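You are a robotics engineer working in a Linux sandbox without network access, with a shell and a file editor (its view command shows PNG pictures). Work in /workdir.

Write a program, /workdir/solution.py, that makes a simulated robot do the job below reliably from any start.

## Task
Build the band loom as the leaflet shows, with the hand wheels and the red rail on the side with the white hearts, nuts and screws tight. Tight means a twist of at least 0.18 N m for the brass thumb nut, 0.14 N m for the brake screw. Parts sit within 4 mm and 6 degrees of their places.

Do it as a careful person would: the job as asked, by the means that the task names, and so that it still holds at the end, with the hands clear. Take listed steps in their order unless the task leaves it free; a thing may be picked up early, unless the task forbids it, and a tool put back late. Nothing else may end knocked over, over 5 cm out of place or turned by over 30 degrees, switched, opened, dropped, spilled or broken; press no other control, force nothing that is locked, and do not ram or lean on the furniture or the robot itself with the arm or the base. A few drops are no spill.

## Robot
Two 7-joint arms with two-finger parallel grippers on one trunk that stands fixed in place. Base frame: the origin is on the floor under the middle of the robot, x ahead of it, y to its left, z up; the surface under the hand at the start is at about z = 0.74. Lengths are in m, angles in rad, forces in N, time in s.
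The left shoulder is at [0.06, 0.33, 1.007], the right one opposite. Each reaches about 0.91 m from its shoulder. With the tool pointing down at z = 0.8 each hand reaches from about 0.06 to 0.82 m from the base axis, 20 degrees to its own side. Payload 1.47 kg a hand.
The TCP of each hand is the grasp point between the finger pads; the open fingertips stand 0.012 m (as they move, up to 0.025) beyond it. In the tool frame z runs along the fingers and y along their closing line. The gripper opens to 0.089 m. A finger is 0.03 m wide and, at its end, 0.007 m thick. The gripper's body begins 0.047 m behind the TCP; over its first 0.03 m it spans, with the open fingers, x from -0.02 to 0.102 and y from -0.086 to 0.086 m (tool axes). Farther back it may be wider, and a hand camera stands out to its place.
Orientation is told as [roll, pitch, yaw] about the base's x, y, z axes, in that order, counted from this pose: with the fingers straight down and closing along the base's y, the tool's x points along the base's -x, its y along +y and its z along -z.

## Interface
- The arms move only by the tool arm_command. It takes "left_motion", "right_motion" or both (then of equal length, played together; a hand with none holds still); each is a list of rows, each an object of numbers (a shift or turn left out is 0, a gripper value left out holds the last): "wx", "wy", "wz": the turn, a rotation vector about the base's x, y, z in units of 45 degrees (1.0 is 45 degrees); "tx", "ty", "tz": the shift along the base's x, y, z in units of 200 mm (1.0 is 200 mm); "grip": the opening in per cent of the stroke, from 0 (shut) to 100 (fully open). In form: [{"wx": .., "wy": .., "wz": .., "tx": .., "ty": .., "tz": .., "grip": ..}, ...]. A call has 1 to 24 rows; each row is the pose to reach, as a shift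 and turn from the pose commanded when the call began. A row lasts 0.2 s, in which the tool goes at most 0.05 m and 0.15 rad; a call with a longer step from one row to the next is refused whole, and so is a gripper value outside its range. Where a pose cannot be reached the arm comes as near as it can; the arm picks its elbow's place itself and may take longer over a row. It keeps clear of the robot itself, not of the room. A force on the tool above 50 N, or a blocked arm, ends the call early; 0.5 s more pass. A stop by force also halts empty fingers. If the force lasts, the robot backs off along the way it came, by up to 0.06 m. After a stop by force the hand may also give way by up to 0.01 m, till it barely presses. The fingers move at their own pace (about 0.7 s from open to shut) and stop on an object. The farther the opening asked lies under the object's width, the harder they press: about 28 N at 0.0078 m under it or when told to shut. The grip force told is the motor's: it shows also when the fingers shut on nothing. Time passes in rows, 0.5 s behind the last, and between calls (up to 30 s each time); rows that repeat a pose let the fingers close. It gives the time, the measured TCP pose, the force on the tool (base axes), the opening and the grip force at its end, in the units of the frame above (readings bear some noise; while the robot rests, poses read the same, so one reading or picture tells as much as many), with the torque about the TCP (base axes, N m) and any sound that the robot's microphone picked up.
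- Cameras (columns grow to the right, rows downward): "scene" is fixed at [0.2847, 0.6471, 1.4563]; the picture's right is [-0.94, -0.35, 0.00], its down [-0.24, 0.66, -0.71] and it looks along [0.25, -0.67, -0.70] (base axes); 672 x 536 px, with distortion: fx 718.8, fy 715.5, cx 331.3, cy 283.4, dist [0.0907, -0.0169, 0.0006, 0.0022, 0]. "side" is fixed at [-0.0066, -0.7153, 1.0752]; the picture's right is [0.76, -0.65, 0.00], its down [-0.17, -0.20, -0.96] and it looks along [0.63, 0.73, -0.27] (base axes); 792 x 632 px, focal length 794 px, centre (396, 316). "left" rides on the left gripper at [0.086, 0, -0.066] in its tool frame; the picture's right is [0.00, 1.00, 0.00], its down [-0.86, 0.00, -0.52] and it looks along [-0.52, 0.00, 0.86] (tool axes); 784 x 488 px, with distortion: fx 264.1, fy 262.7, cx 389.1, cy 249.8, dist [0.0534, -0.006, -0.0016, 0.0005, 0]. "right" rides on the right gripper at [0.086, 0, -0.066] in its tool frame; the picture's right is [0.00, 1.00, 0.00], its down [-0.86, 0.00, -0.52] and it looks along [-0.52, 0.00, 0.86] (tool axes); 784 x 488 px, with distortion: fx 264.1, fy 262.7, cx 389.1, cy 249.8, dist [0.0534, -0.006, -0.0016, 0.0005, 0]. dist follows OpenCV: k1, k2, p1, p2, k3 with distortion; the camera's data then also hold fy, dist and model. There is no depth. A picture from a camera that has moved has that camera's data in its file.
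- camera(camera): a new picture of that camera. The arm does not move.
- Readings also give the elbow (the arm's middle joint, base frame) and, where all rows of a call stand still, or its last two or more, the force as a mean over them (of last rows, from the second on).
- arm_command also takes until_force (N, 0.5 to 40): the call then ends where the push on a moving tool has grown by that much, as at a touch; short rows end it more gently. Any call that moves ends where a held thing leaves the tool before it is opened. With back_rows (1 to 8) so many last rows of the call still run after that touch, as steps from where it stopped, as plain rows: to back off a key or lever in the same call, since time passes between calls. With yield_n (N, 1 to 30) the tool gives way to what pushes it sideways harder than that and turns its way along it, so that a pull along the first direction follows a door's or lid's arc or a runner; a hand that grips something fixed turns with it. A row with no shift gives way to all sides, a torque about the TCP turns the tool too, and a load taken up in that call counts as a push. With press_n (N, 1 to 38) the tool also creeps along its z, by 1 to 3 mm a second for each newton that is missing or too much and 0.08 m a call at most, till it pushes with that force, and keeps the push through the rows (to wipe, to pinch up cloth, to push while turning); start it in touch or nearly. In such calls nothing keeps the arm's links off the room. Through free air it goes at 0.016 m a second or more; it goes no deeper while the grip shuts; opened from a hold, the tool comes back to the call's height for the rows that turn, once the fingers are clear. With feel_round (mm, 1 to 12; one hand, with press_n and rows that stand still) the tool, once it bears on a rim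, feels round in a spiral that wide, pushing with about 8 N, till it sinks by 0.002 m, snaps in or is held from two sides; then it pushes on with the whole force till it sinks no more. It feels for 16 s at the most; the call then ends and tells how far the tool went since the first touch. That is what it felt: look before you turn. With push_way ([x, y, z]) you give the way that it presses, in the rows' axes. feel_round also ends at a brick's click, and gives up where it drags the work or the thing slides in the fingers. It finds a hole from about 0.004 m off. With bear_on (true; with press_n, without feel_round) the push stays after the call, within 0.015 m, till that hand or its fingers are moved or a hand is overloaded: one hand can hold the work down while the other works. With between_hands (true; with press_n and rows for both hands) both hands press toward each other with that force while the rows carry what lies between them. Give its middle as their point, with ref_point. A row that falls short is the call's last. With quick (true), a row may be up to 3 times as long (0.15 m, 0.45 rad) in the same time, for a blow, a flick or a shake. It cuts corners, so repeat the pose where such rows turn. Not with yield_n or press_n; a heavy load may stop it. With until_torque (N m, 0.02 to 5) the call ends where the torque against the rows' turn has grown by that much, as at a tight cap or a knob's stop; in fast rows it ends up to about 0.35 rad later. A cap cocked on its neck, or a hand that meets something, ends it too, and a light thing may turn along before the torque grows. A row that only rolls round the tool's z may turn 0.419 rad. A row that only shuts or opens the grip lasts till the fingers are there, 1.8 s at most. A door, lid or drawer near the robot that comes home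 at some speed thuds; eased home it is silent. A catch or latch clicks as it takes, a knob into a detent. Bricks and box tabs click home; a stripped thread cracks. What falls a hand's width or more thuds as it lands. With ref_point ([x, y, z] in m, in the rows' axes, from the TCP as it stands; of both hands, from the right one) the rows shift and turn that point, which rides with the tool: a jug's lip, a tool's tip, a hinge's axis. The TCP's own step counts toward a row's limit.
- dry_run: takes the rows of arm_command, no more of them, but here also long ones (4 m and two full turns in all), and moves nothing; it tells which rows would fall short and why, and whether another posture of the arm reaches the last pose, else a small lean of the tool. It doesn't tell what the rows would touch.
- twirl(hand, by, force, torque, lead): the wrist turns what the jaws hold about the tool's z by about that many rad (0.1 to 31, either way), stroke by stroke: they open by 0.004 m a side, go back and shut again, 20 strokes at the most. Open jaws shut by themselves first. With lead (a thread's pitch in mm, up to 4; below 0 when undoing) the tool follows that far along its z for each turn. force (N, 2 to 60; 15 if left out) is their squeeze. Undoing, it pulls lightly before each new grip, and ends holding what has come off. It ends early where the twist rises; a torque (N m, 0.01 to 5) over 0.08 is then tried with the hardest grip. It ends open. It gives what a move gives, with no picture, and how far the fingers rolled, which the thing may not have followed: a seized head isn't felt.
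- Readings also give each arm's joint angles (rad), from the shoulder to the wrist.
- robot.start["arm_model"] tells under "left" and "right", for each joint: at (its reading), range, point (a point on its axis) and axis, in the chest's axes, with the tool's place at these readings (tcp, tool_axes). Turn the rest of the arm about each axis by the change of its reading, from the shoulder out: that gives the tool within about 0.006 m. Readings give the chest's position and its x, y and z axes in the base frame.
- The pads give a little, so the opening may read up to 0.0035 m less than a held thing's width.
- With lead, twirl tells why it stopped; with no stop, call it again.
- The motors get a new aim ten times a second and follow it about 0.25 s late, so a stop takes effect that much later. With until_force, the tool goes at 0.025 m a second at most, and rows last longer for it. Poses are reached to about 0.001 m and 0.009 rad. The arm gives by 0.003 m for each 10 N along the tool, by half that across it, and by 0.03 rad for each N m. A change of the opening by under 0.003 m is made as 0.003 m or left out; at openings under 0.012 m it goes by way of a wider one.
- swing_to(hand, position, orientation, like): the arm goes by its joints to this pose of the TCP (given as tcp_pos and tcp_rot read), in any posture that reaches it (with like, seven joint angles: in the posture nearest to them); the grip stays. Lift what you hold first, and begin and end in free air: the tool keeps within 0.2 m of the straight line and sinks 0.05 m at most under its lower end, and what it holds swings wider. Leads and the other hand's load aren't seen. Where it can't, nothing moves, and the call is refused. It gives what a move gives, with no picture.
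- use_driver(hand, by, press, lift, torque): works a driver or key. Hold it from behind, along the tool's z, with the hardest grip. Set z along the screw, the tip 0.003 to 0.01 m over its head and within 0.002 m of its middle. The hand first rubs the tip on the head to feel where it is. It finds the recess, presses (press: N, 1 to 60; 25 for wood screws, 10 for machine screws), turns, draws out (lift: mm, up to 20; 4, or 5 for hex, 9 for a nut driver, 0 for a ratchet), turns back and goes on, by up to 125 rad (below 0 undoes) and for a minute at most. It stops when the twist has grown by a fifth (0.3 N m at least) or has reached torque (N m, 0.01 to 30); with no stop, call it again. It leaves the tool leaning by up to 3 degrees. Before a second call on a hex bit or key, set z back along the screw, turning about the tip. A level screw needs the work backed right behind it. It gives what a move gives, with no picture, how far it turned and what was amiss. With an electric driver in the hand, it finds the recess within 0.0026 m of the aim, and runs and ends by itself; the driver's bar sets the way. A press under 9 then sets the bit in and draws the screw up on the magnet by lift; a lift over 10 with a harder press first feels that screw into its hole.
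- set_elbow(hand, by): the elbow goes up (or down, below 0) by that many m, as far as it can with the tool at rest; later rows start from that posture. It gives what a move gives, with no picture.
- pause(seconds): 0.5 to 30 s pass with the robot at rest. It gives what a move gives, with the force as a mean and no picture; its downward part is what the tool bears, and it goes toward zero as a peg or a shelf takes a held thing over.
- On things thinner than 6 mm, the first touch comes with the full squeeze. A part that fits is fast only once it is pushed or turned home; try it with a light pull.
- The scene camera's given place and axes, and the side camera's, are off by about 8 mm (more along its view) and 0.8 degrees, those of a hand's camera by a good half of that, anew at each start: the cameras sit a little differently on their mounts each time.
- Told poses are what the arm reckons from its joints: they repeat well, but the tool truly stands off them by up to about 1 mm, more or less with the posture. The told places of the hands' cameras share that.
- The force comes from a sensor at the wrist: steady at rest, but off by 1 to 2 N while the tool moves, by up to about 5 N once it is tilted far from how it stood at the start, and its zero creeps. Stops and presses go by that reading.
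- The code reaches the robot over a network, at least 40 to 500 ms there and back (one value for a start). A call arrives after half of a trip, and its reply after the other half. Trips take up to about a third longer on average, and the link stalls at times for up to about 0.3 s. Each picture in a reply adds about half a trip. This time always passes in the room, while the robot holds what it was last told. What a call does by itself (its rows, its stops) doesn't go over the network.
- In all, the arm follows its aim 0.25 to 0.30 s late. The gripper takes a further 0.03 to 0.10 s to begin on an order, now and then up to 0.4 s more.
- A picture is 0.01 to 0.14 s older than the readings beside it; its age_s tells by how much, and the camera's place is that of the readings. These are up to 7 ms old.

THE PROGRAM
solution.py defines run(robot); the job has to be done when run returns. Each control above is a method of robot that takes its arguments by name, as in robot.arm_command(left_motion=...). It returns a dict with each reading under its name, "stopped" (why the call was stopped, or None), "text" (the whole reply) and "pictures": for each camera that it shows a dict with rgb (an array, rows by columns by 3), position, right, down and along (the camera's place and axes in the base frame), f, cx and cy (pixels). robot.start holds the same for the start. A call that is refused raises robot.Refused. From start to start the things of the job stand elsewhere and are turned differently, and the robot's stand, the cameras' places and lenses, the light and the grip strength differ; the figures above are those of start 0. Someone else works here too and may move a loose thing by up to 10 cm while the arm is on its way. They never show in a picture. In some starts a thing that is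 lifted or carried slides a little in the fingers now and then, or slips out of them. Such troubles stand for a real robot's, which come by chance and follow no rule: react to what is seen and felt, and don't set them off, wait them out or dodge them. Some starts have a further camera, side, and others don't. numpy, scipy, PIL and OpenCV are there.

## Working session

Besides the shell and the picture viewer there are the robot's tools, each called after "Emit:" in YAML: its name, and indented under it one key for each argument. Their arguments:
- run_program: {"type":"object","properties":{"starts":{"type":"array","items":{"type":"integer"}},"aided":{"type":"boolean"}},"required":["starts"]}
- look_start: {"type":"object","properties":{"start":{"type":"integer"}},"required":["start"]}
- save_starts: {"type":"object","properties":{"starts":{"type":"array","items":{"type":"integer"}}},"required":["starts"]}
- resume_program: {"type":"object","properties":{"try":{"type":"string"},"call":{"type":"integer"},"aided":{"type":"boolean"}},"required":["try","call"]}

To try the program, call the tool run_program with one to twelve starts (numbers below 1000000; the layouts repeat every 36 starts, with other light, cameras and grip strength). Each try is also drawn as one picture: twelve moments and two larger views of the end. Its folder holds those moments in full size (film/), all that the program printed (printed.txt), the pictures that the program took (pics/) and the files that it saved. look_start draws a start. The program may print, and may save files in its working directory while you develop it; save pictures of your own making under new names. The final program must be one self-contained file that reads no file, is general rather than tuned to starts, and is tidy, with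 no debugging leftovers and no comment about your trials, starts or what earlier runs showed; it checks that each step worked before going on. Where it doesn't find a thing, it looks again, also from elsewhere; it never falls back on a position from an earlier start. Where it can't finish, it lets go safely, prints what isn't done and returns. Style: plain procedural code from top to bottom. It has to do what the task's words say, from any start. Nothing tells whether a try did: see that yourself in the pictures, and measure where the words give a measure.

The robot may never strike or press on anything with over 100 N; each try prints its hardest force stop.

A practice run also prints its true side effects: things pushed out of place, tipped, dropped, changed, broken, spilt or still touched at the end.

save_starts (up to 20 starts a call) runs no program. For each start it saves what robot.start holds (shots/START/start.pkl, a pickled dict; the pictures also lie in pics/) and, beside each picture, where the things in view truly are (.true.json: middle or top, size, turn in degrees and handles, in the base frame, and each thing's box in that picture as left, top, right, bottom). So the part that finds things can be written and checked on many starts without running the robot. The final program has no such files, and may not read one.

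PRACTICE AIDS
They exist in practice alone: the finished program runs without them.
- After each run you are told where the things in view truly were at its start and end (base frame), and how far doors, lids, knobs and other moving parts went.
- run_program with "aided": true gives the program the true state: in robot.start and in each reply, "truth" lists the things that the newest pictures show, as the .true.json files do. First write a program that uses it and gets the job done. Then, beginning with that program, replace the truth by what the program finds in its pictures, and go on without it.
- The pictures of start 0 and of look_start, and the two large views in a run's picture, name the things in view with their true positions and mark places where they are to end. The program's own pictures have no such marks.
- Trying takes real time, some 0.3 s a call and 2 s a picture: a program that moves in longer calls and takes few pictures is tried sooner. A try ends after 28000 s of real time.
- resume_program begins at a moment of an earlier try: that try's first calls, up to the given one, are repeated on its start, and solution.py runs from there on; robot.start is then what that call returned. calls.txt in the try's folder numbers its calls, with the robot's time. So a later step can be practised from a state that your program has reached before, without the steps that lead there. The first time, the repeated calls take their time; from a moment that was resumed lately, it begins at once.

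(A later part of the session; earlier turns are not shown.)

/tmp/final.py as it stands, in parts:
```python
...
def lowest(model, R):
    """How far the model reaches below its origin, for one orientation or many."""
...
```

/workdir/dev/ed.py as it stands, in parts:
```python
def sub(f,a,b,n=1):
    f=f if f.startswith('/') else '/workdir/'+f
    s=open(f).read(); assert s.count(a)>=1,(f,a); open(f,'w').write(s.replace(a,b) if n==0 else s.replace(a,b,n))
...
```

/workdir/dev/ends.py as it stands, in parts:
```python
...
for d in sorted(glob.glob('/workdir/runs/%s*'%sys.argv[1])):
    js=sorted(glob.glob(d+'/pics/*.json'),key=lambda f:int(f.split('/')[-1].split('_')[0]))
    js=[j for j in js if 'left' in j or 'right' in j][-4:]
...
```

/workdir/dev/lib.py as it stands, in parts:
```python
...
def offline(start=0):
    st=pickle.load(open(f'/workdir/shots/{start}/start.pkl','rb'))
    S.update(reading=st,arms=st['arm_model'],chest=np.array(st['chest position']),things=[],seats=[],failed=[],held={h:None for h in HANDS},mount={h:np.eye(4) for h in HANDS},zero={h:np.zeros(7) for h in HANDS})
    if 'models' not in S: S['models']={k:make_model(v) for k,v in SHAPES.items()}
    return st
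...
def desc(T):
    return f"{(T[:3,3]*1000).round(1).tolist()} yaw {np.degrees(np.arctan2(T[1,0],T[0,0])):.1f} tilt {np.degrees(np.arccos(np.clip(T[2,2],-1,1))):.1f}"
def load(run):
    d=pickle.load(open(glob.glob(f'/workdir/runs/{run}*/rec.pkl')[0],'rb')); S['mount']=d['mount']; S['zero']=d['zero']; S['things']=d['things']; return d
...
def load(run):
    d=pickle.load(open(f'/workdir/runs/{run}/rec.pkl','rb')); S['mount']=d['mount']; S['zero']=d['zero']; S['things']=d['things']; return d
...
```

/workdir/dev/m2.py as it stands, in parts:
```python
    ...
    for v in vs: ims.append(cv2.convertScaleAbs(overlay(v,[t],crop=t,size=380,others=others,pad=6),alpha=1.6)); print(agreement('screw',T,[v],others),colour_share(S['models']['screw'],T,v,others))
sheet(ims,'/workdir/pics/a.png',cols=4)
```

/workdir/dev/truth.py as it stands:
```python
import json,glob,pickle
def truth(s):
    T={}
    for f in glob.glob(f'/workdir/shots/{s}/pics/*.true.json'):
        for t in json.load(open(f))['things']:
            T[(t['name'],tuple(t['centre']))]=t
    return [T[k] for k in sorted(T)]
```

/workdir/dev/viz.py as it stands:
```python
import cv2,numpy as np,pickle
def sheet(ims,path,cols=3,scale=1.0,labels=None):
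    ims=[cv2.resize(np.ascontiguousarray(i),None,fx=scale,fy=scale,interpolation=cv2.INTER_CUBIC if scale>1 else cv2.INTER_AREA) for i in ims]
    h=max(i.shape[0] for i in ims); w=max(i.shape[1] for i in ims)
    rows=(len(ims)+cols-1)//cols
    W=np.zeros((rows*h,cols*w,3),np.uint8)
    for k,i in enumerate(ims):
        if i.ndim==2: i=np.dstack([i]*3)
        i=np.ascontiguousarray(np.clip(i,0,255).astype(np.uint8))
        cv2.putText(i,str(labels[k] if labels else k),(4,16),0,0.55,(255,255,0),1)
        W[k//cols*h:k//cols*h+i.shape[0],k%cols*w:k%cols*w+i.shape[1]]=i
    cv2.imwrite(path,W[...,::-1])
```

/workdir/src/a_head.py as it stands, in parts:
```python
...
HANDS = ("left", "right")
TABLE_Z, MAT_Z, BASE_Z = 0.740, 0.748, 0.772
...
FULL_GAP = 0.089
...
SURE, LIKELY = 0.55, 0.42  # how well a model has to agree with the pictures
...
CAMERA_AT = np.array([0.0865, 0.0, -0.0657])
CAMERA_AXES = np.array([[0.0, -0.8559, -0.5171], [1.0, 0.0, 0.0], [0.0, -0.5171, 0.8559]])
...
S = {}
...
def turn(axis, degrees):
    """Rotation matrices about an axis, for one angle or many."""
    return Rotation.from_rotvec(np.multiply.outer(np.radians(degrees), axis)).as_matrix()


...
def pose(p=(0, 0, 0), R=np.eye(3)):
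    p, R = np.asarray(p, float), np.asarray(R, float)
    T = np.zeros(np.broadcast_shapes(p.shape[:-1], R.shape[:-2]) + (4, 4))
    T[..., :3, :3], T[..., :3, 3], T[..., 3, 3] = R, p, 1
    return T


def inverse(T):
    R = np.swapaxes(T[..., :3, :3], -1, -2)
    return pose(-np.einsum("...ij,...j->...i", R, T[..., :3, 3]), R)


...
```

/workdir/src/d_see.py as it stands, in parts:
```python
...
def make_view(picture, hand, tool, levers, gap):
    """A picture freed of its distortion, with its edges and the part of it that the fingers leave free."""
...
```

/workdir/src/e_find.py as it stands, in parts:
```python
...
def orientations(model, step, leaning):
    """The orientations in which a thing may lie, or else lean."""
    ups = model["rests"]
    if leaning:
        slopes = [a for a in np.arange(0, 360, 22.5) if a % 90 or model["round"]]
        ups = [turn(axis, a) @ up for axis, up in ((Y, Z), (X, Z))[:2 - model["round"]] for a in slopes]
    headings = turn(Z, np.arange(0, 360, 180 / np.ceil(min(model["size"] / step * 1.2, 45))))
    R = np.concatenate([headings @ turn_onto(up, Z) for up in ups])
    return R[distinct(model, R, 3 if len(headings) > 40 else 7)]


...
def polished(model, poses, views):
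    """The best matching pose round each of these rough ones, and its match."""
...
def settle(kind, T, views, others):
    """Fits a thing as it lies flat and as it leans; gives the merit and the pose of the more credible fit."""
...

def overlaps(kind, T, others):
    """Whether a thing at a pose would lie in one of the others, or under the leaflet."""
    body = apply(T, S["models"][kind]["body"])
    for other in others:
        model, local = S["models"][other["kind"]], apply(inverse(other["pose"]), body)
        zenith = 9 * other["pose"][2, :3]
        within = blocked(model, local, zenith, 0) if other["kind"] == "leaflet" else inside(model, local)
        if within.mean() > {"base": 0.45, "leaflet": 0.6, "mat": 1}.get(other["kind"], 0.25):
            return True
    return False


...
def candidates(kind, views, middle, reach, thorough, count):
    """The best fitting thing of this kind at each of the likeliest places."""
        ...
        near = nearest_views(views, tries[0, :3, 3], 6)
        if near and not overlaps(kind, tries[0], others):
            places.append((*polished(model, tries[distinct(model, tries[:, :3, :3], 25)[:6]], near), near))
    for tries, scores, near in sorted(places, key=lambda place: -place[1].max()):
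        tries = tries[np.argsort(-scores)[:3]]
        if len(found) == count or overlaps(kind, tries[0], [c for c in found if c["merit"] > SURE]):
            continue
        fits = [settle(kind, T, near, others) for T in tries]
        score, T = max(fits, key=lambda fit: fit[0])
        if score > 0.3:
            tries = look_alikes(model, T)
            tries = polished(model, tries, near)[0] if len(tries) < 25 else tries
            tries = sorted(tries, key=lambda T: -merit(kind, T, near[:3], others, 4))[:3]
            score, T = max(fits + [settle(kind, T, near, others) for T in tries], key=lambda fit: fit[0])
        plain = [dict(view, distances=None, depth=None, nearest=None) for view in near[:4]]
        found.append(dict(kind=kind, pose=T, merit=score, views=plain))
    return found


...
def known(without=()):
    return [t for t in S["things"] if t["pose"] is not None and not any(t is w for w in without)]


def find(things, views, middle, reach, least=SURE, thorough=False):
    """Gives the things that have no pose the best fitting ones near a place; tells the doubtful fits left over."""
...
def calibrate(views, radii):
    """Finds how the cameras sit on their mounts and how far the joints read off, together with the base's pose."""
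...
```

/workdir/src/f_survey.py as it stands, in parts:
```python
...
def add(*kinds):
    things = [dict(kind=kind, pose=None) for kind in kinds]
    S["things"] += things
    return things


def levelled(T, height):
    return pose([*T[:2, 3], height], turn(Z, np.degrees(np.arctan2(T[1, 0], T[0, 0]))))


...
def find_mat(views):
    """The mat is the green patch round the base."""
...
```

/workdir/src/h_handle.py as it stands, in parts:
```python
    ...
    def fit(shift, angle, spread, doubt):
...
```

```bash
cd /workdir; cat dev/res.sh; cat dev/top.py; cat dev/lib.py; cat dev/rec.py; ls runs/027_start2025/pics | wc -l; awk 'NR>=120 && NR<=260' runs/027_start2025/calls.txt | tr '\n' ';'
```

```text
#!/bin/bash
# res.sh run call upto
sed "s#STATE#/workdir/runs/$1/state$2.pkl#; s#UPTO#$3#" /workdir/dev/res.py > /workdir/solution.py
"""top view of a state: top.py run call ..."""
import sys; sys.path.insert(0,'/workdir/dev')
from synth import *
def restore(run,call):
    S.update(pickle.load(open(f'/workdir/runs/{run}/state{call}.pkl','rb')))
def top():
    im=np.full((620,1100,3),235,np.uint8)
    px=lambda p:np.c_[550-p[:,1]*1000+30,(0.9-p[:,0])*1000].astype(np.int32)
    for t in sorted(known(),key=lambda t:t['pose'][2,3]-(t['kind']=='mat')):
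        col={'mat':(60,120,70),'base':(90,110,170),'red rail':(200,50,40),'blue rail':(40,60,200),'leaflet':(255,255,255)}.get(t['kind'],(200,170,110))
        for box in S['models'][t['kind']]['hulls']:
            h=cv2.convexHull(px(apply(t['pose'],list(itertools.product(*box.T)))))
            cv2.fillConvexPoly(im,h,col); cv2.polylines(im,[h],True,(0,0,0))
    return im
if __name__=='__main__':
    offline(); ims=[]
    for run,call in zip(sys.argv[1::2],sys.argv[2::2]):
        restore(run,call); ims.append(top())
    cv2.imwrite('pics/a.png',np.vstack(ims)[:,:,::-1])
"""dev: load the src modules into one namespace"""
import glob,sys,pickle,time,numpy as np,cv2
sys.path.insert(0,'/workdir/dev')
for _f in sorted(glob.glob('/workdir/src/*.py')):
    exec(compile(open(_f).read(),_f,'exec'),globals())
from viz import sheet
np.set_printoptions(precision=4,suppress=True,linewidth=170)
def offline(start=0):
    st=pickle.load(open(f'/workdir/shots/{start}/start.pkl','rb'))
    S.update(reading=st,arms=st['arm_model'],chest=np.array(st['chest position']),things=[],seats=[],failed=[],held={h:None for h in HANDS},mount={h:np.eye(4) for h in HANDS},zero={h:np.zeros(7) for h in HANDS})
    if 'models' not in S: S['models']={k:make_model(v) for k,v in SHAPES.items()}
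    return st
def old_views(path,he=None):
    out=[]
    for p in pickle.load(open(path,'rb')):
        h=p['cam']
        if h not in HANDS: continue
        S['reading']=p['reading']
        if he is not None:
            e=np.load(he); S['mount'][h]=pose(e[3:],Rotation.from_rotvec(e[:3]).as_matrix().T)
        out.append(make_view(p,h,tool_pose(h),finger_gap(h)))
    return out
def overlay(view,things,sc=1,crop=None,others=(),size=None,pad=15):
    im=np.clip(view['rgb'],0,255).astype(np.uint8); lo=np.zeros(2,int)
    H,W=im.shape[:2]
    if crop is not None:
        m=S['models'][crop['kind']]; uv=project(view,apply(crop['pose'],m['edges'][:,:3]))[0]
        lo=np.clip(uv.min(0)-pad,0,[W-10,H-10]).astype(int); hi=np.clip(uv.max(0)+pad,lo+10,[W,H]).astype(int)
        im=im[lo[1]:hi[1],lo[0]:hi[0]]
        if size: sc=size/max(im.shape[:2])
    im=np.ascontiguousarray(cv2.resize(im,None,fx=sc,fy=sc,interpolation=cv2.INTER_CUBIC))
    for t in things:
        if t['pose'] is None: continue
        e=shown_edges(S['models'][t['kind']],t['pose'],view,[o for o in others if o is not t and o['pose'] is not None])
        if not len(e): continue
        for q in (project(view,apply(t['pose'],e[:,:3]))[0]-lo+0.5)*sc-0.5:
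            cv2.circle(im,(int(round(q[0])),int(round(q[1]))),1 if sc>1.1 else 0,(255,0,255),-1)
    return im
def desc(T):
    return f"{(T[:3,3]*1000).round(1).tolist()} yaw {np.degrees(np.arctan2(T[1,0],T[0,0])):.1f} tilt {np.degrees(np.arccos(np.clip(T[2,2],-1,1))):.1f}"
def load(run):
    d=pickle.load(open(glob.glob(f'/workdir/runs/{run}*/rec.pkl')[0],'rb')); S['mount']=d['mount']; S['zero']=d['zero']; S['things']=d['things']; return d
def rview(r):
    p=dict(r['picture']); p['rgb']=cv2.imdecode(p['rgb'],1); return make_view(p,r['hand'],r['tool'],r['levers'],r['gap'])
from truth import truth
NAMES={'wooden washer':'washer','brake rail':'red rail','plain rail':'blue rail','rigid heddle':'heddle','brass thumb nut':'nut','brake screw':'screw'}
def true_list(s): return [dict(t,kind=NAMES.get(t['name'],t['name'])) for t in truth(s%36)]
SURV=['007_start0','007_start5']+[f'008_start{s}' for s in (2,3,6,8,9,12,16,19,21,30)]
def load(run):
    d=pickle.load(open(f'/workdir/runs/{run}/rec.pkl','rb')); S['mount']=d['mount']; S['zero']=d['zero']; S['things']=d['things']; return d
def records(run):
    out=[]
    with open(glob.glob(f'/workdir/runs/{run}/rec.bin')[0],'rb') as f:
        while True:
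            try: out.append(pickle.load(f))
            except EOFError: return out
def at(r):
    S['mount']=r['mount']; S['zero']=r['zero']; S['things']=r['things']; return rview(r)
def runs(prefix): 
    import os
    return sorted(os.path.basename(p) for p in glob.glob('/workdir/runs/'+prefix+'*'))
_records=records
def records(run):
    R=_records(run)
    if run.startswith('012'):
        c=pickle.load(open('/workdir/dev/cal012.pkl','rb'))[run]
        for r in R:
            r['mount'],r['zero']=c['mount'],c['zero']
            for t in r['things']:
                if t['kind']=='base' and t['pose'] is not None: t['pose']=levelled(t['pose'],BASE_Z)
    return R
def surveyed(R): return next(i for i,r in enumerate(R) if sum(t['kind']=='screw' and t['pose'] is not None for t in r['things'])==2)
"""dev: logging and recording around the src modules"""
import lib,pickle,time,traceback,numpy as np,cv2,resource
from lib import S,desc
T0=time.time(); NP=[0]; TRUTH=[None]
def log(*a):
    with open('log.txt','a') as f: print(f"[{time.time()-T0:4.0f} {S['reading']['time'] if 'reading' in S else 0:4.0f}]",*a,file=f)
lib.log=log
lib.say=lambda *a:None
_cmd=lib.command; NC=[0]
def command(control,**k):
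    try: r=_cmd(control,**k)
    except Exception as e: log('REFUSED',control,str(e)[:300]); raise
    NC[0]+=1
    if control=='camera':
        h=k['camera']; p=dict(r['pictures'][h]); p['rgb']=cv2.imencode('.png',p['rgb'])[1]; TRUTH[0]=r.get('truth')
        with open('rec.bin','ab') as f: pickle.dump(dict(picture=p,hand=h,tool=lib.joint_state(h)[0],levers=lib.joint_state(h)[1],gap=lib.finger_gap(h),truth=r.get('truth'),call=NC[0],mount=dict(S['mount']),zero=dict(S['zero']),things=[dict(kind=t['kind'],pose=t['pose']) for t in S['things']],held=S['held'][h] and dict(kind=S['held'][h]['kind'],in_hand=S['held'][h]['in_hand'],width=S['held'][h]['width'])),f)
        log(f'#{NC[0]} picture {NP[0]}',h); NP[0]+=1
    else:
        h=k.get('hand') or ('left' if 'left_motion' in k else 'right')
        o={a:b for a,b in k.items() if a not in('hand','left_motion','right_motion','position','orientation','like','push_way')}
        log(f"#{NC[0]} {control[:5]} {h[0]} n={len(k.get(h+'_motion',[]))} {o or ''} p={np.round(np.array(r[h+'_tcp_pos'])*1000,1).tolist()} r={np.round(np.degrees(r[h+'_tcp_rot'])).astype(int).tolist()} F={r[h+'_contact_force']} gap={r[h+'_finger_gap']*1000:.1f} q357={np.round(r[h+'_joint angles'],1)[[2,4,6]].tolist()} {(r['stopped'] or '').replace('the force on the tool changed by as much as was asked; the commanded pose now lies on the row','touch').split(chr(39)+'s line')[0]}")
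        extra=[l for l in r['text'].split('\n') if l and not l.startswith(('left_','right_','chest','time','left joints','right joints','stopped','truth'))]
        if extra: log('    ',extra)
    return r
lib.command=command
lib.desc=desc
def checkpoint(tag=''):
    if S['reading']['time']>4200: raise RuntimeError('dev time cap')
    pickle.dump({k:v for k,v in S.items() if k not in('robot','models')},open(f'state{NC[0]}.pkl','wb')); log(f'=== checkpoint {NC[0]} {tag} {resource.getrusage(0).ru_maxrss>>10}MB cpu {time.process_time():.0f}')
    if NC[0] and not S.get('listed'):
        S['listed']=1
        for t in S['things']: log('  have',t['kind'],desc(t['pose']),round(t.get('merit',0),2))
lib.checkpoint=checkpoint
def restore(robot,path):
    S.update(pickle.load(open(path,'rb'))); S['robot']=robot; S['reading']=robot.start
    S['models']={k:lib.make_model(v) for k,v in lib.SHAPES.items()}; NC[0]=int(path.split('state')[-1][:-4])
def show_truth(kinds=None):
    for t in (TRUTH[0] or []):
        k=lib.NAMES.get(t['name'],t['name'])
        if kinds is None or k in kinds: log('   truth',k,t['centre'],t.get('yaw'),t.get('tilt'))
def guarded(f,*a):
    try: f(*a)
    except Exception: print(traceback.format_exc()[-900:]); log(traceback.format_exc())
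    log('END')
1150
120 274.3 s arm_command;121 279.1 s arm_command;122 282.2 s arm_command;123 282.4 s camera;124 286.2 s arm_command;125 287.7 s arm_command;126 288.9 s arm_command;127 290.4 s arm_command;128 290.5 s camera;129 299.1 s arm_command;130 300.8 s arm_command;131 305.6 s arm_command;132 306.7 s arm_command;133 306.8 s camera;134 308.1 s arm_command;135 310.9 s arm_command;136 312.2 s arm_command;137 314.1 s arm_command;138 319.1 s arm_command;139 321.8 s arm_command;140 321.9 s camera;141 324.0 s arm_command;142 328.7 s arm_command;143 330.5 s arm_command;144 332.0 s arm_command;145 333.1 s arm_command;146 334.7 s arm_command;147 334.8 s camera;148 342.6 s arm_command;149 345.9 s arm_command;150 350.1 s arm_command;151 350.2 s camera;152 351.5 s arm_command;153 354.2 s arm_command;154 355.3 s arm_command;155 357.2 s arm_command;156 362.0 s arm_command;157 362.1 s camera;158 365.6 s arm_command;159 366.9 s arm_command;160 368.0 s arm_command;161 369.5 s arm_command;162 369.7 s camera;163 374.9 s arm_command;164 377.8 s arm_command;165 378.0 s camera;166 379.3 s arm_command;167 382.0 s arm_command;168 383.1 s arm_command;169 385.1 s arm_command;170 389.8 s arm_command;171 392.8 s arm_command;172 392.9 s camera;173 395.0 s arm_command;174 398.1 s arm_command;175 399.4 s arm_command;176 400.7 s arm_command;177 402.6 s arm_command;178 403.9 s arm_command;179 405.2 s arm_command;180 406.8 s arm_command;181 408.1 s arm_command;182 409.5 s arm_command;183 410.8 s arm_command;184 412.1 s arm_command;185 416.3 s arm_command;186 417.6 s arm_command;187 418.7 s arm_command;188 420.2 s arm_command;189 420.4 s camera;190 425.0 s arm_command;191 425.2 s camera;192 426.4 s arm_command;193 429.2 s arm_command;194 430.5 s arm_command;195 432.4 s arm_command;196 433.9 s arm_command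;197 435.3 s arm_command;198 435.4 s camera;199 438.9 s arm_command;200 439.0 s camera;201 442.5 s arm_command;202 442.6 s camera;203 446.8 s arm_command;204 447.0 s camera;205 451.5 s arm_command;206 451.6 s camera;207 455.1 s arm_command;208 455.2 s camera;209 460.6 s arm_command;210 460.8 s camera;211 464.8 s arm_command;212 465.0 s camera;213 469.9 s arm_command;214 473.0 s arm_command;215 473.1 s camera;216 476.2 s arm_command;217 476.4 s camera;218 478.9 s arm_command;219 479.0 s camera;220 482.7 s arm_command;221 482.9 s camera;222 485.4 s arm_command;223 485.5 s camera;224 489.4 s arm_command;225 493.4 s arm_command;226 493.5 s camera;227 496.2 s arm_command;228 496.4 s camera;229 499.3 s arm_command;230 499.5 s camera;231 507.4 s arm_command;232 507.6 s camera;233 511.5 s arm_command;234 511.6 s camera;235 516.5 s arm_command;236 519.5 s arm_command;237 519.6 s camera;238 522.8 s arm_command;239 523.0 s camera;240 526.8 s arm_command;241 527.0 s camera;242 530.9 s arm_command;243 531.0 s camera;244 562.6 s arm_command;245 565.3 s arm_command;246 567.9 s arm_command;247 568.0 s camera;248 571.9 s arm_command;249 572.0 s camera;250 575.9 s arm_command;251 576.1 s camera;252 590.5 s arm_command;253 594.9 s arm_command;254 595.0 s camera;255 596.7 s arm_command;256 596.9 s camera;257 600.5 s arm_command;258 600.7 s camera;259 604.2 s arm_command;260 604.3 s camera;
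```

View /workdir/runs/027_start2025/film.png

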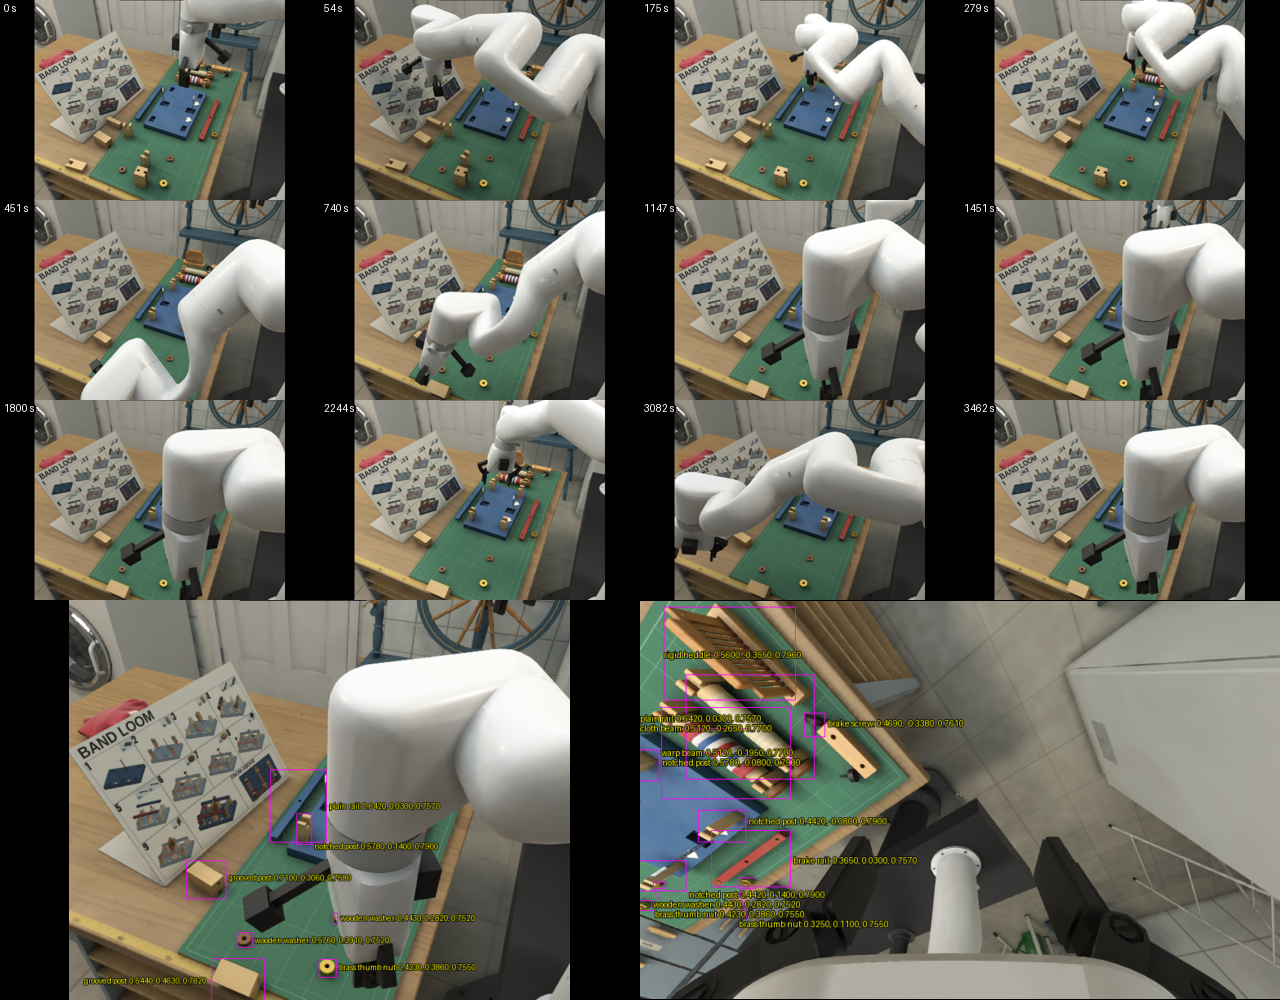

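```bash
cd /workdir && cat > dev/pv.py <<'E'
"""pv.py RUN x y z from to [n]: crops of the program's own pictures round a point"""
import sys,glob,json,cv2,numpy as np
d='/workdir/runs/'+sys.argv[1]; p=np.array(sys.argv[2:5],float); a,b=map(int,sys.argv[5:7]); n=int(sys.argv[7]) if len(sys.argv)>7 else 20
tiles=[]
for j in sorted(glob.glob(d+'/pics/*.json'),key=lambda f:int(f.split('/')[-1].split('_')[0])):
    k=int(j.split('/')[-1].split('_')[0])
    if not a<=k<=b: continue
    c=json.load(open(j)); R=np.array([c['right'],c['down'],c['along']]); l=R@(p-c['position'])
    if l[2]<0.03 or l[2]>0.32: continue
    u,v=l[:2]/l[2]*c['f']+[c['cx'],c['cy']]
    im=cv2.imread(j[:-5]+'.png')
    if not(30<u<im.shape[1]-30 and 30<v<im.shape[0]-30): continue
    r=int(0.065/l[2]*c['f']); t=cv2.resize(cv2.getRectSubPix(im,(2*r,2*r),(u,v)),(260,260),interpolation=cv2.INTER_CUBIC)
    cv2.putText(t,j.split('/')[-1][:-5],(4,14),0,0.5,(0,255,255),1); tiles.append(t)
tiles=tiles[:n]; tiles+=[np.zeros_like(tiles[0])]*(-len(tiles)%5)
cv2.imwrite('/workdir/pics/a.png',np.vstack([np.hstack(tiles[i:i+5]) for i in range(0,len(tiles),5)]))
E
python3 dev/pv.py 027_start2025 0.544 0.463 0.762 195 330 20; cat dev/res.py; cat dev/synth.py | head -60
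```

```text
import sys; sys.path.insert(0,'/workdir/dev')
import lib,rec
from lib import *
def main(robot):
    rec.restore(robot,'STATE')
    for t in known():
        if t['kind']=='grooved post' and loose([t]): tell_foot(t)
    S['seats']=S['seats'][:UPTO]
    try: build()
    except Trouble as e: print('gave up',e)
    clear_hands(); print('undone',[s['kind'] for s in undone()])
def run(robot): rec.guarded(main,robot)
"""a state from the true places of a layout"""
import sys,copy; sys.path.insert(0,'/workdir/dev')
import lib
from lib import *
lib.log=lambda *a:None
def synth(s,upto=None):
    offline(s); T=true_list(s)
    st=pickle.load(open('/workdir/runs/018_start131/state54.pkl','rb'))
    th=st['things']; w=[t for t in T if t['kind']=='warp beam'][0]; w0=[t for t in true_list(23) if t['kind']=='warp beam'][0]
    d=(np.array(w['centre'])-w0['centre'])*[1,1,0]
    for t in th: t['pose']=shifted(t['pose'],d)
    for kind in ('notched post','grooved post','red rail','blue rail','washer','nut'):
        for t,q in zip([t for t in th if t['kind']==kind],[q for q in T if q['kind']==kind]):
            R=turn(Z,q['yaw'])
            if 'post' in kind and q['tilt']>30:
                thick=q['foot_top_z'][1]-q['foot_top_z'][0]
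                if abs(thick-0.032)<0.001: R=turn(Z,-8)@turn(Y,90)
                else: R=R@turn(X,90); R=R if R[0,2]>0 else turn(Z,q['yaw'])@turn(X,-90)
            if 'rail' in kind and q['tilt']>0:
                R=min([R@turn(Y,a*q['tilt']) for a in(-1,1)],key=lambda R:R[0,0]*R[2,0])
            t['pose']=pose(q['centre'],R)
    S['things']=th; S['seats']=seats()
    for seat in S['seats']:
        if seat['kind']==upto: break
        if upto: put_in(seat)
def put_in(seat,t=None):
    t=t or loose(every(seat['kind']))[0]; t['pose']=spot_pose(seat); seat['part']=t
def show(way):
    g=way['grip']; f=lambda T:np.round(np.degrees(Rotation.from_matrix(T[:3,:3]@TOOL_AT_ZERO).as_euler('xyz'))).tolist()
    return f"{way['cost']:.1f} {way['hand']} {'final' if 'kind' in way['spot'] else 'stop'} grip {(g[:3,3]*1000).round().tolist()} w{way['width']*1000:.0f} take {f(way['take'])} put {f(way['put'])}"
if __name__=='__main__':
    for s in map(int,sys.argv[1:]):
        synth(s,'red rail'); out=[]
        for seat in S['seats'][8:10]:
            t0=time.time(); way=plan(every(seat['kind']),seat); out.append(f"{seat['kind']} {show(way)} {time.time()-t0:.0f}s"); put_in(seat)
        print(s,*out,sep=' | ',flush=True)
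```

View /workdir/pics/a.png

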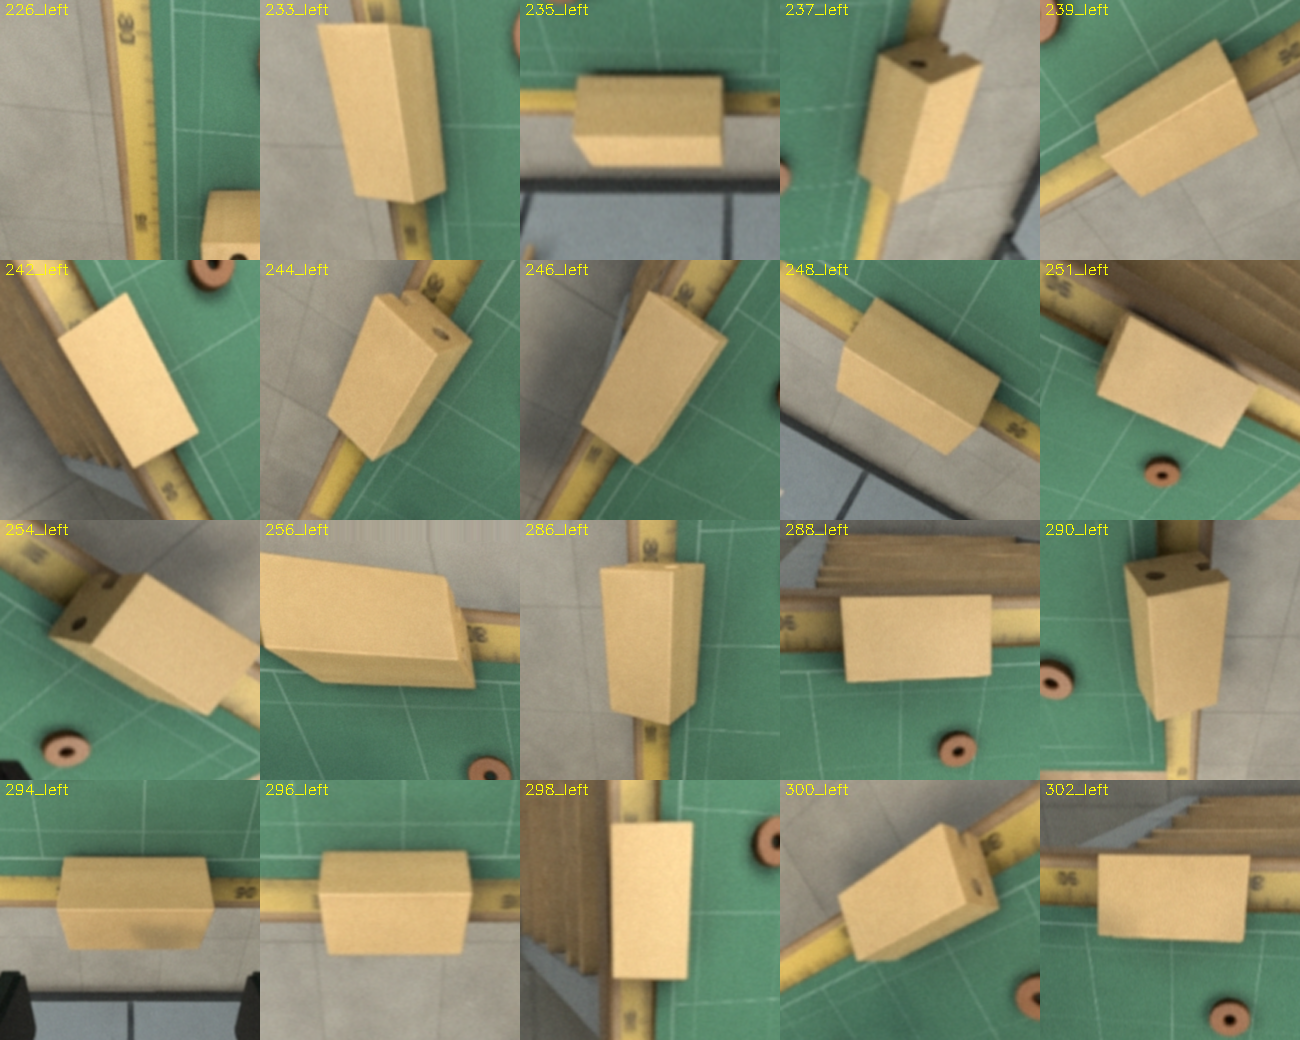

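```bash
cd /workdir && cat > dev/jv.py <<'E'
"""views out of a try's own pictures (final build), calibrated on the base"""
import sys,json; sys.path.insert(0,'/workdir/dev')
from lib import *
import lib
lib.log=lambda *a:None
def jviews(run,a,b):
    out=[]
    for j in sorted(glob.glob(f'/workdir/runs/{run}/pics/*.json'),key=lambda f:int(f.split('/')[-1].split('_')[0])):
        k,h=j.split('/')[-1][:-5].split('_'); k=int(k)
        if not a<=k<=b or h not in HANDS or k==0: continue
        c=json.load(open(j)); c['rgb']=cv2.imread(j[:-5]+'.png')[:,:,::-1].copy()
        cam=pose(c['position'],Rotation.from_matrix(np.array([c['right'],c['down'],c['along']]).T).as_matrix())
        tool=cam@inverse(pose(CAMERA_AT,Rotation.from_matrix(CAMERA_AXES).as_matrix()))
        v=make_view(c,h,tool,np.zeros((6,7)),FULL_GAP); v['k']=k; out.append(v)
    return out
def jsetup(run,last=60):
    offline(); views=jviews(run,1,last); base,leaflet=add('base','leaflet')
    find([base],views[:3][::-1],(0.55,0),(0.35,0.4),0.15); find([leaflet],views[:3],(0.8,0),0.3,0.15)
    base['pose']=levelled(base['pose'],BASE_Z)
    if base['pose'][0,0]<0: base['pose']=base['pose']@pose(R=turn(Z,180))
    calibrate(views,np.geomspace(20,1.5,40)); find_mat(views)
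    return views
E
cat > dev/x1.py <<'E'
from jv import *
run='027_start2025'
v=jsetup(run); print(len(v),[(t['kind'],desc(t['pose'])) for t in known()])
for t in S['things']: t.pop('views',None)
pickle.dump({k:S[k] for k in('things','mount')},open('/tmp/st.pkl','wb'))
for a,b in((233,237),(239,244),(246,251)):
    views=jviews(run,a,b)
    for th in(False,True):
        t0=time.time(); cs=candidates('grooved post',views,np.array([0.53,0.44,0.76]),0.06,th,3)
        print(a,th,round(time.time()-t0,1),[(round(c['merit'],2),desc(c['pose']),c['pose'][2,:3].round(2).tolist()) for c in cs[:2]])
E
cd dev && python3 x1.py
```

```text
20 [('base', '[510.0, 30.3, 772.0] yaw -0.1 tilt 0.0'), ('leaflet', '[765.1, 140.5, 754.3] yaw -8.7 tilt 30.4'), ('mat', '[489.8, 30.3, 748.0] yaw -0.1 tilt 0.0')]
233 False 0.9 [(np.float64(0.39), '[544.2, 458.7, 759.9] yaw -94.9 tilt 90.7', [0.99, 0.15, -0.01]), (np.float64(0.29), '[543.7, 445.6, 765.8] yaw -79.4 tilt 90.0', [1.0, 0.0, 0.0])]
233 True 1.2 [(np.float64(0.39), '[544.2, 458.7, 759.9] yaw -94.9 tilt 90.7', [0.99, 0.15, -0.01]), (np.float64(0.2), '[526.0, 450.8, 778.5] yaw 178.7 tilt 135.5', [-0.01, 0.7, -0.71])]
239 False 0.8 [(np.float64(0.38), '[543.5, 467.4, 757.4] yaw 43.3 tilt 90.0', [1.0, 0.0, -0.0]), (np.float64(0.26), '[475.2, 466.6, 758.6] yaw 90.6 tilt 88.0', [-0.02, -1.0, 0.03])]
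239 True 1.3 [(np.float64(0.25), '[543.1, 468.7, 756.7] yaw 145.0 tilt 90.0', [1.0, -0.0, -0.0]), (np.float64(0.26), '[475.2, 466.6, 758.6] yaw 90.6 tilt 88.0', [-0.02, -1.0, 0.03])]
246 False 1.1 [(np.float64(0.34), '[543.7, 464.9, 757.2] yaw 86.6 tilt 90.0', [1.0, 0.0, -0.0]), (np.float64(0.17), '[475.6, 466.9, 766.5] yaw 93.5 tilt 90.0', [0.0, 1.0, -0.0])]
246 True 1.3 [(np.float64(0.34), '[543.7, 464.9, 757.2] yaw 86.6 tilt 90.0', [1.0, 0.0, -0.0]), (np.float64(0.13), '[469.8, 464.9, 768.6] yaw -1.5 tilt 67.3', [0.92, -0.0, 0.39])]
```

```bash
cd /workdir && rm -rf dev/src_b027 && cp -r src dev/src_b027 && cp solution.py dev/final_b027.py && cat dev/ed.py && grep -n "slopes" src/*.py && python3 - <<'E'
import sys; sys.path.insert(0,'/workdir/dev')
p='/workdir/src/e_find.py'
s=open(p).read()
old='''        ups = [turn(axis, a) @ up for axis, up in ((Y, Z), (X, Z))[:2 - model["round"]] for a in slopes]
'''
new='''        ups = [turn(axis, a) @ up for axis, up in ((Y, Z), (X, Z), (Z, X))[:3 - 2 * model["round"]] for a in slopes]
'''
assert old in s
open(p,'w').write(s.replace(old,new))
E
cd dev && python3 x1.py
```

```text
def sub(f,a,b,n=1):
    f=f if f.startswith('/') else '/workdir/'+f
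    s=open(f).read(); assert s.count(a)>=1,(f,a); open(f,'w').write(s.replace(a,b) if n==0 else s.replace(a,b,n))
def put(f,name,text):
    """replace a whole top-level function"""
    import re
    f='/workdir/'+f; s=open(f).read(); m=re.search(r'^def '+name+r'\(.*?(?=^def |^# ---|\Z)',s,re.S|re.M); assert m,name
    end=m.end()==len(s)
    open(f,'w').write((s[:m.start()]+(text.strip('\n')+('\n' if end else '\n\n\n') if text else '')+s[m.end():]).rstrip('\n')+'\n')
src/e_find.py:34:        slopes = [a for a in np.arange(0, 360, 22.5) if a % 90 or model["round"]]
src/e_find.py:35:        ups = [turn(axis, a) @ up for axis, up in ((Y, Z), (X, Z))[:2 - model["round"]] for a in slopes]
20 [('base', '[510.0, 30.3, 772.0] yaw -0.1 tilt 0.0'), ('leaflet', '[765.1, 140.5, 754.3] yaw -8.7 tilt 30.4'), ('mat', '[489.8, 30.3, 748.0] yaw -0.1 tilt 0.0')]
233 False 0.8 [(np.float64(0.39), '[544.2, 458.7, 759.9] yaw -94.9 tilt 90.7', [0.99, 0.15, -0.01]), (np.float64(0.29), '[543.7, 445.6, 765.8] yaw -79.4 tilt 90.0', [1.0, 0.0, 0.0])]
233 True 1.5 [(np.float64(0.75), '[544.1, 463.8, 761.5] yaw 90.0 tilt 90.1', [0.93, 0.37, -0.0]), (np.float64(0.12), '[475.3, 450.8, 774.2] yaw 95.9 tilt 87.9', [-0.93, -0.36, 0.04])]
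239 False 0.9 [(np.float64(0.38), '[543.5, 467.4, 757.4] yaw 43.3 tilt 90.0', [1.0, 0.0, -0.0]), (np.float64(0.26), '[475.2, 466.6, 758.6] yaw 90.6 tilt 88.0', [-0.02, -1.0, 0.03])]
239 True 1.7 [(np.float64(0.69), '[543.7, 463.8, 761.1] yaw 89.0 tilt 90.5', [0.92, 0.38, -0.01]), (np.float64(0.26), '[475.2, 466.6, 758.6] yaw 90.6 tilt 88.0', [-0.02, -1.0, 0.03])]
246 False 0.8 [(np.float64(0.34), '[543.7, 464.9, 757.2] yaw 86.6 tilt 90.0', [1.0, 0.0, -0.0]), (np.float64(0.17), '[475.6, 466.9, 766.5] yaw 93.5 tilt 90.0', [0.0, 1.0, -0.0])]
246 True 1.5 [(np.float64(0.65), '[543.7, 463.4, 761.5] yaw 89.4 tilt 90.2', [0.92, 0.39, -0.0]), (np.float64(0.18), '[471.7, 475.3, 770.1] yaw 88.4 tilt 90.6', [-0.38, -0.92, -0.01])]
```

```bash
cd /workdir && ls runs/drops | head -20; ls dev; for f in dev/t1.py dev/w8.py dev/w9.py; do echo "== $f"; head -40 $f; done; du -sh runs; df -h /workdir | tail -1; ls runs/*/rec.bin | wc -l
```

```text
stateblue_rail1_10.pkl
stateblue_rail1_13.pkl
stateblue_rail1_17.pkl
stateblue_rail1_20.pkl
stateblue_rail1_25.pkl
stateblue_rail1_33.pkl
stateblue_rail1_38.pkl
stateblue_rail1_9.pkl
stategrooved_post1_16.pkl
stategrooved_post1_3.pkl
stateheddle1_11.pkl
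stateheddle1_17.pkl
stateheddle1_25.pkl
stateheddle1_26.pkl
stateheddle1_27.pkl
statenotched_post1_29.pkl
statenut1_19.pkl
statenut1_22.pkl
statenut1_25.pkl
statenut1_29.pkl
__pycache__
b1.py
build.py
c1.py
c2.py
c3.py
c4.py
cal012.pkl
col.py
dims.py
drop.py
e1.py
ed.py
ends.py
ev.py
ev2.py
ev3.py
evall.sh
ex.py
final_b027.py
fl.sh
h1.py
h1.sh
h2.py
he0r.npy
he9l.npy
jv.py
l1.py
lib.py
m1.py
m2.py
m3.py
m4.py
m5.py
m6.py
meas.py
mem.py
o1.txt
o2.txt
p1.py
p2.py
p3.py
par.sh
pv.py
r1.py
rec.py
recal.py
res.py
res.sh
s1.py
s2.py
s3.py
s4.py
s5.py
s6.py
src_012
src_b025
src_b027
synth.py
t1.py
t10.py
t11.py
t2.py
t3.py
t4.py
t5.py
t6.py
t7.py
t8.py
t9.py
th0.pkl
tight.py
top.py
tr.sh
truth.py
undef.py
v1.py
v2.py
v3.py
v4.py
v5.py
v6.py
viz.py
w1.py
w2.py
w3.py
w4.py
w5.py
w6.py
w7.py
w8.py
w9.py
whole.py
wo.py
x1.py
== dev/t1.py
import sys; sys.path.insert(0,'/workdir/dev')
from lib import *
offline()
R=records(sys.argv[1])
for i in map(int,sys.argv[3:]):
    print(i,R[i]['call'],R[i]['hand'])
    for t in R[i]['truth'] or []:
        k=NAMES.get(t['name'],t['name'])
        if k in sys.argv[2].split(','): print('   ',k,t['centre'],t.get('yaw'),t.get('tilt'))
== dev/w8.py
"""zoomed crops: w8.py run pic,x,y,z ... half"""
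import sys; sys.path.insert(0,'/workdir/dev')
from lib import *
offline()
R=records(sys.argv[1]); h=int(sys.argv[2]); ims=[]
for a in sys.argv[3:]:
    i,*c=map(float,a.split(',')); i=int(i); c=np.array(c)/1000
    v=at(R[i]); uv=np.clip(project(v,c)[0].astype(int),0,[783,487])
    im=cv2.copyMakeBorder(v['rgb'],h,h,h,h,0)[uv[1]:uv[1]+2*h,uv[0]:uv[0]+2*h]
    ims.append(cv2.resize(im,(520,520),interpolation=cv2.INTER_CUBIC))
sheet(ims,'pics/a.png',cols=3,scale=1,labels=sys.argv[3:])
== dev/w9.py
"""held part with overlay: w9.py run:pic ... (uses the in-hand pose recorded with the next picture if same hold)"""
import sys; sys.path.insert(0,'/workdir/dev')
from lib import *
import lib
lib.log=lambda *a:None
offline(); ims=[]; cache={}
for a in sys.argv[1:]:
    run,i=a.split(':'); i=int(i)
    if run not in cache: cache={run:records(run)}
    r=cache[run][i]; v=at(r); h=r['hand']; held=dict(r['held'],pose=None); S['held'][h]=held
    w=see_in_hand(h,v); T=v['tool']@held['in_hand']
    uv=project(v,T[:3,3])[0].astype(int); H=110
    im=cv2.resize(cv2.copyMakeBorder(v['rgb'],H,H,H,H,0)[uv[1]:uv[1]+2*H,uv[0]:uv[0]+2*H],(550,550),interpolation=cv2.INTER_CUBIC)
    for t in [dict(kind=held['kind'],pose=T)]+[t for t in known() if t['kind']=='red rail']:
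        e=shown_edges(S['models'][t['kind']],t['pose'],v,[])
        for q in (project(v,apply(t['pose'],e[:,:3]))[0]-uv+H+0.5)*2.5-0.5: cv2.circle(im,(int(round(q[0])),int(round(q[1]))),1,(255,0,255) if t['kind']!='red rail' else (0,255,255),-1)
    ims.append(im)
    print(a,round(w,2),desc(T),'in hand',(held['in_hand'][:3,3]*1000).round(1),held['in_hand'][:3,2].round(2),[(t['centre'],t.get('tilt')) for t in r['truth'] or [] if NAMES.get(t['name'],t['name'])==held['kind']])
sheet(ims,'pics/a.png',cols=3,scale=1,labels=sys.argv[1:])
3.6G	runs
/dev/vda        252G  5.4G   76G   7% /
20
```

```bash
cd /workdir && python3 - <<'E'
import sys; sys.path.insert(0,'/workdir/dev')
from ed import *
sub('src/e_find.py','''def overlaps(kind, T, others):''','''def leans_round(model, T):
    """Poses in which the thing would lean a little more or less, on the same ground."""
    R = np.concatenate([turn(turn(Z, a) @ X, [10, 22]) for a in range(0, 360, 45)]) @ T[:3, :3]
    return pose(T[:3, 3] + np.outer(lowest(model, R) - lowest(model, T[:3, :3]), Z), R)


def overlaps(kind, T, others):''')
sub('src/e_find.py','''        score, T = max(fits, key=lambda fit: fit[0])
        if score > 0.3:
''','''        score, T = max(fits, key=lambda fit: fit[0])
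        if thorough and 0.2 < score < SURE:
            tries, scores = polished(model, leans_round(model, T), near)
            fits += [settle(kind, T, near, others) for T in tries[np.argsort(-scores)[:3]]]
            score, T = max(fits, key=lambda fit: fit[0])
        if score > 0.3:
''')
E
cat > dev/x2.py <<'E'
from jv import *
run='027_start2025'
offline(); S.update(pickle.load(open('/tmp/st.pkl','rb')))
o=lib.orientations
for name in ('no leaning grid','full'):
  lib.orientations=(lambda m,s,l:o(m,s,False)) if name!='full' else o
  for a,b in((233,237),(239,244),(246,251),(286,290),(294,298)):
    views=jviews(run,a,b)
    t0=time.time(); cs=candidates('grooved post',views,np.array([0.53,0.44,0.76]),0.06,True,3)
    print(name,a,round(time.time()-t0,1),[(round(float(c['merit']),2),desc(c['pose']),c['pose'][2,:3].round(2).tolist()) for c in cs[:2]])
E
cd dev && python3 x2.py
```

```text
no leaning grid 233 1.2 [(0.75, '[544.0, 463.8, 761.5] yaw 90.0 tilt 90.1', [0.93, 0.37, -0.0]), (0.34, '[543.7, 451.5, 772.5] yaw -93.0 tilt 90.9', [0.9, 0.44, -0.02])]
no leaning grid 239 1.1 [(0.69, '[543.7, 463.8, 761.1] yaw 88.9 tilt 90.5', [0.92, 0.38, -0.01]), (0.27, '[473.0, 470.3, 766.4] yaw 87.7 tilt 79.6', [-0.12, -0.98, 0.18])]
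no leaning grid 246 1.0 [(0.34, '[543.7, 464.9, 757.2] yaw 86.6 tilt 90.0', [1.0, 0.0, -0.0]), (0.17, '[475.6, 466.9, 766.5] yaw 93.5 tilt 90.0', [0.0, 1.0, -0.0])]
no leaning grid 286 1.2 [(0.41, '[543.6, 471.8, 767.9] yaw -82.5 tilt 89.5', [1.0, 0.07, 0.01]), (0.33, '[475.8, 470.0, 765.7] yaw 90.0 tilt 90.0', [-0.0, -1.0, 0.0])]
no leaning grid 294 1.0 [(0.26, '[473.9, 470.5, 770.4] yaw -35.8 tilt 98.5', [0.98, -0.11, -0.15]), (0.76, '[543.6, 464.2, 761.6] yaw 89.9 tilt 90.2', [0.93, 0.37, -0.0])]
full 233 1.7 [(0.75, '[544.1, 463.8, 761.5] yaw 90.0 tilt 90.1', [0.93, 0.37, -0.0]), (0.12, '[475.3, 450.8, 774.2] yaw 95.9 tilt 87.9', [-0.93, -0.36, 0.04])]
full 239 2.4 [(0.69, '[543.7, 463.8, 761.1] yaw 89.0 tilt 90.5', [0.92, 0.38, -0.01]), (0.27, '[473.0, 470.3, 766.4] yaw 87.7 tilt 79.6', [-0.12, -0.98, 0.18])]
full 246 1.7 [(0.65, '[543.7, 463.4, 761.5] yaw 89.4 tilt 90.2', [0.92, 0.39, -0.0]), (0.18, '[471.7, 475.3, 770.1] yaw 88.4 tilt 90.6', [-0.38, -0.92, -0.01])]
full 286 2.0 [(0.69, '[543.7, 463.6, 761.9] yaw 89.1 tilt 90.4', [0.93, 0.37, -0.01]), (0.33, '[475.8, 470.0, 765.7] yaw 90.0 tilt 90.0', [-0.0, -1.0, 0.0])]
full 294 1.8 [(0.76, '[543.6, 464.2, 761.6] yaw 89.8 tilt 90.2', [0.93, 0.37, -0.0]), (0.26, '[473.9, 470.5, 770.4] yaw -35.8 tilt 98.5', [0.98, -0.11, -0.15])]
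```

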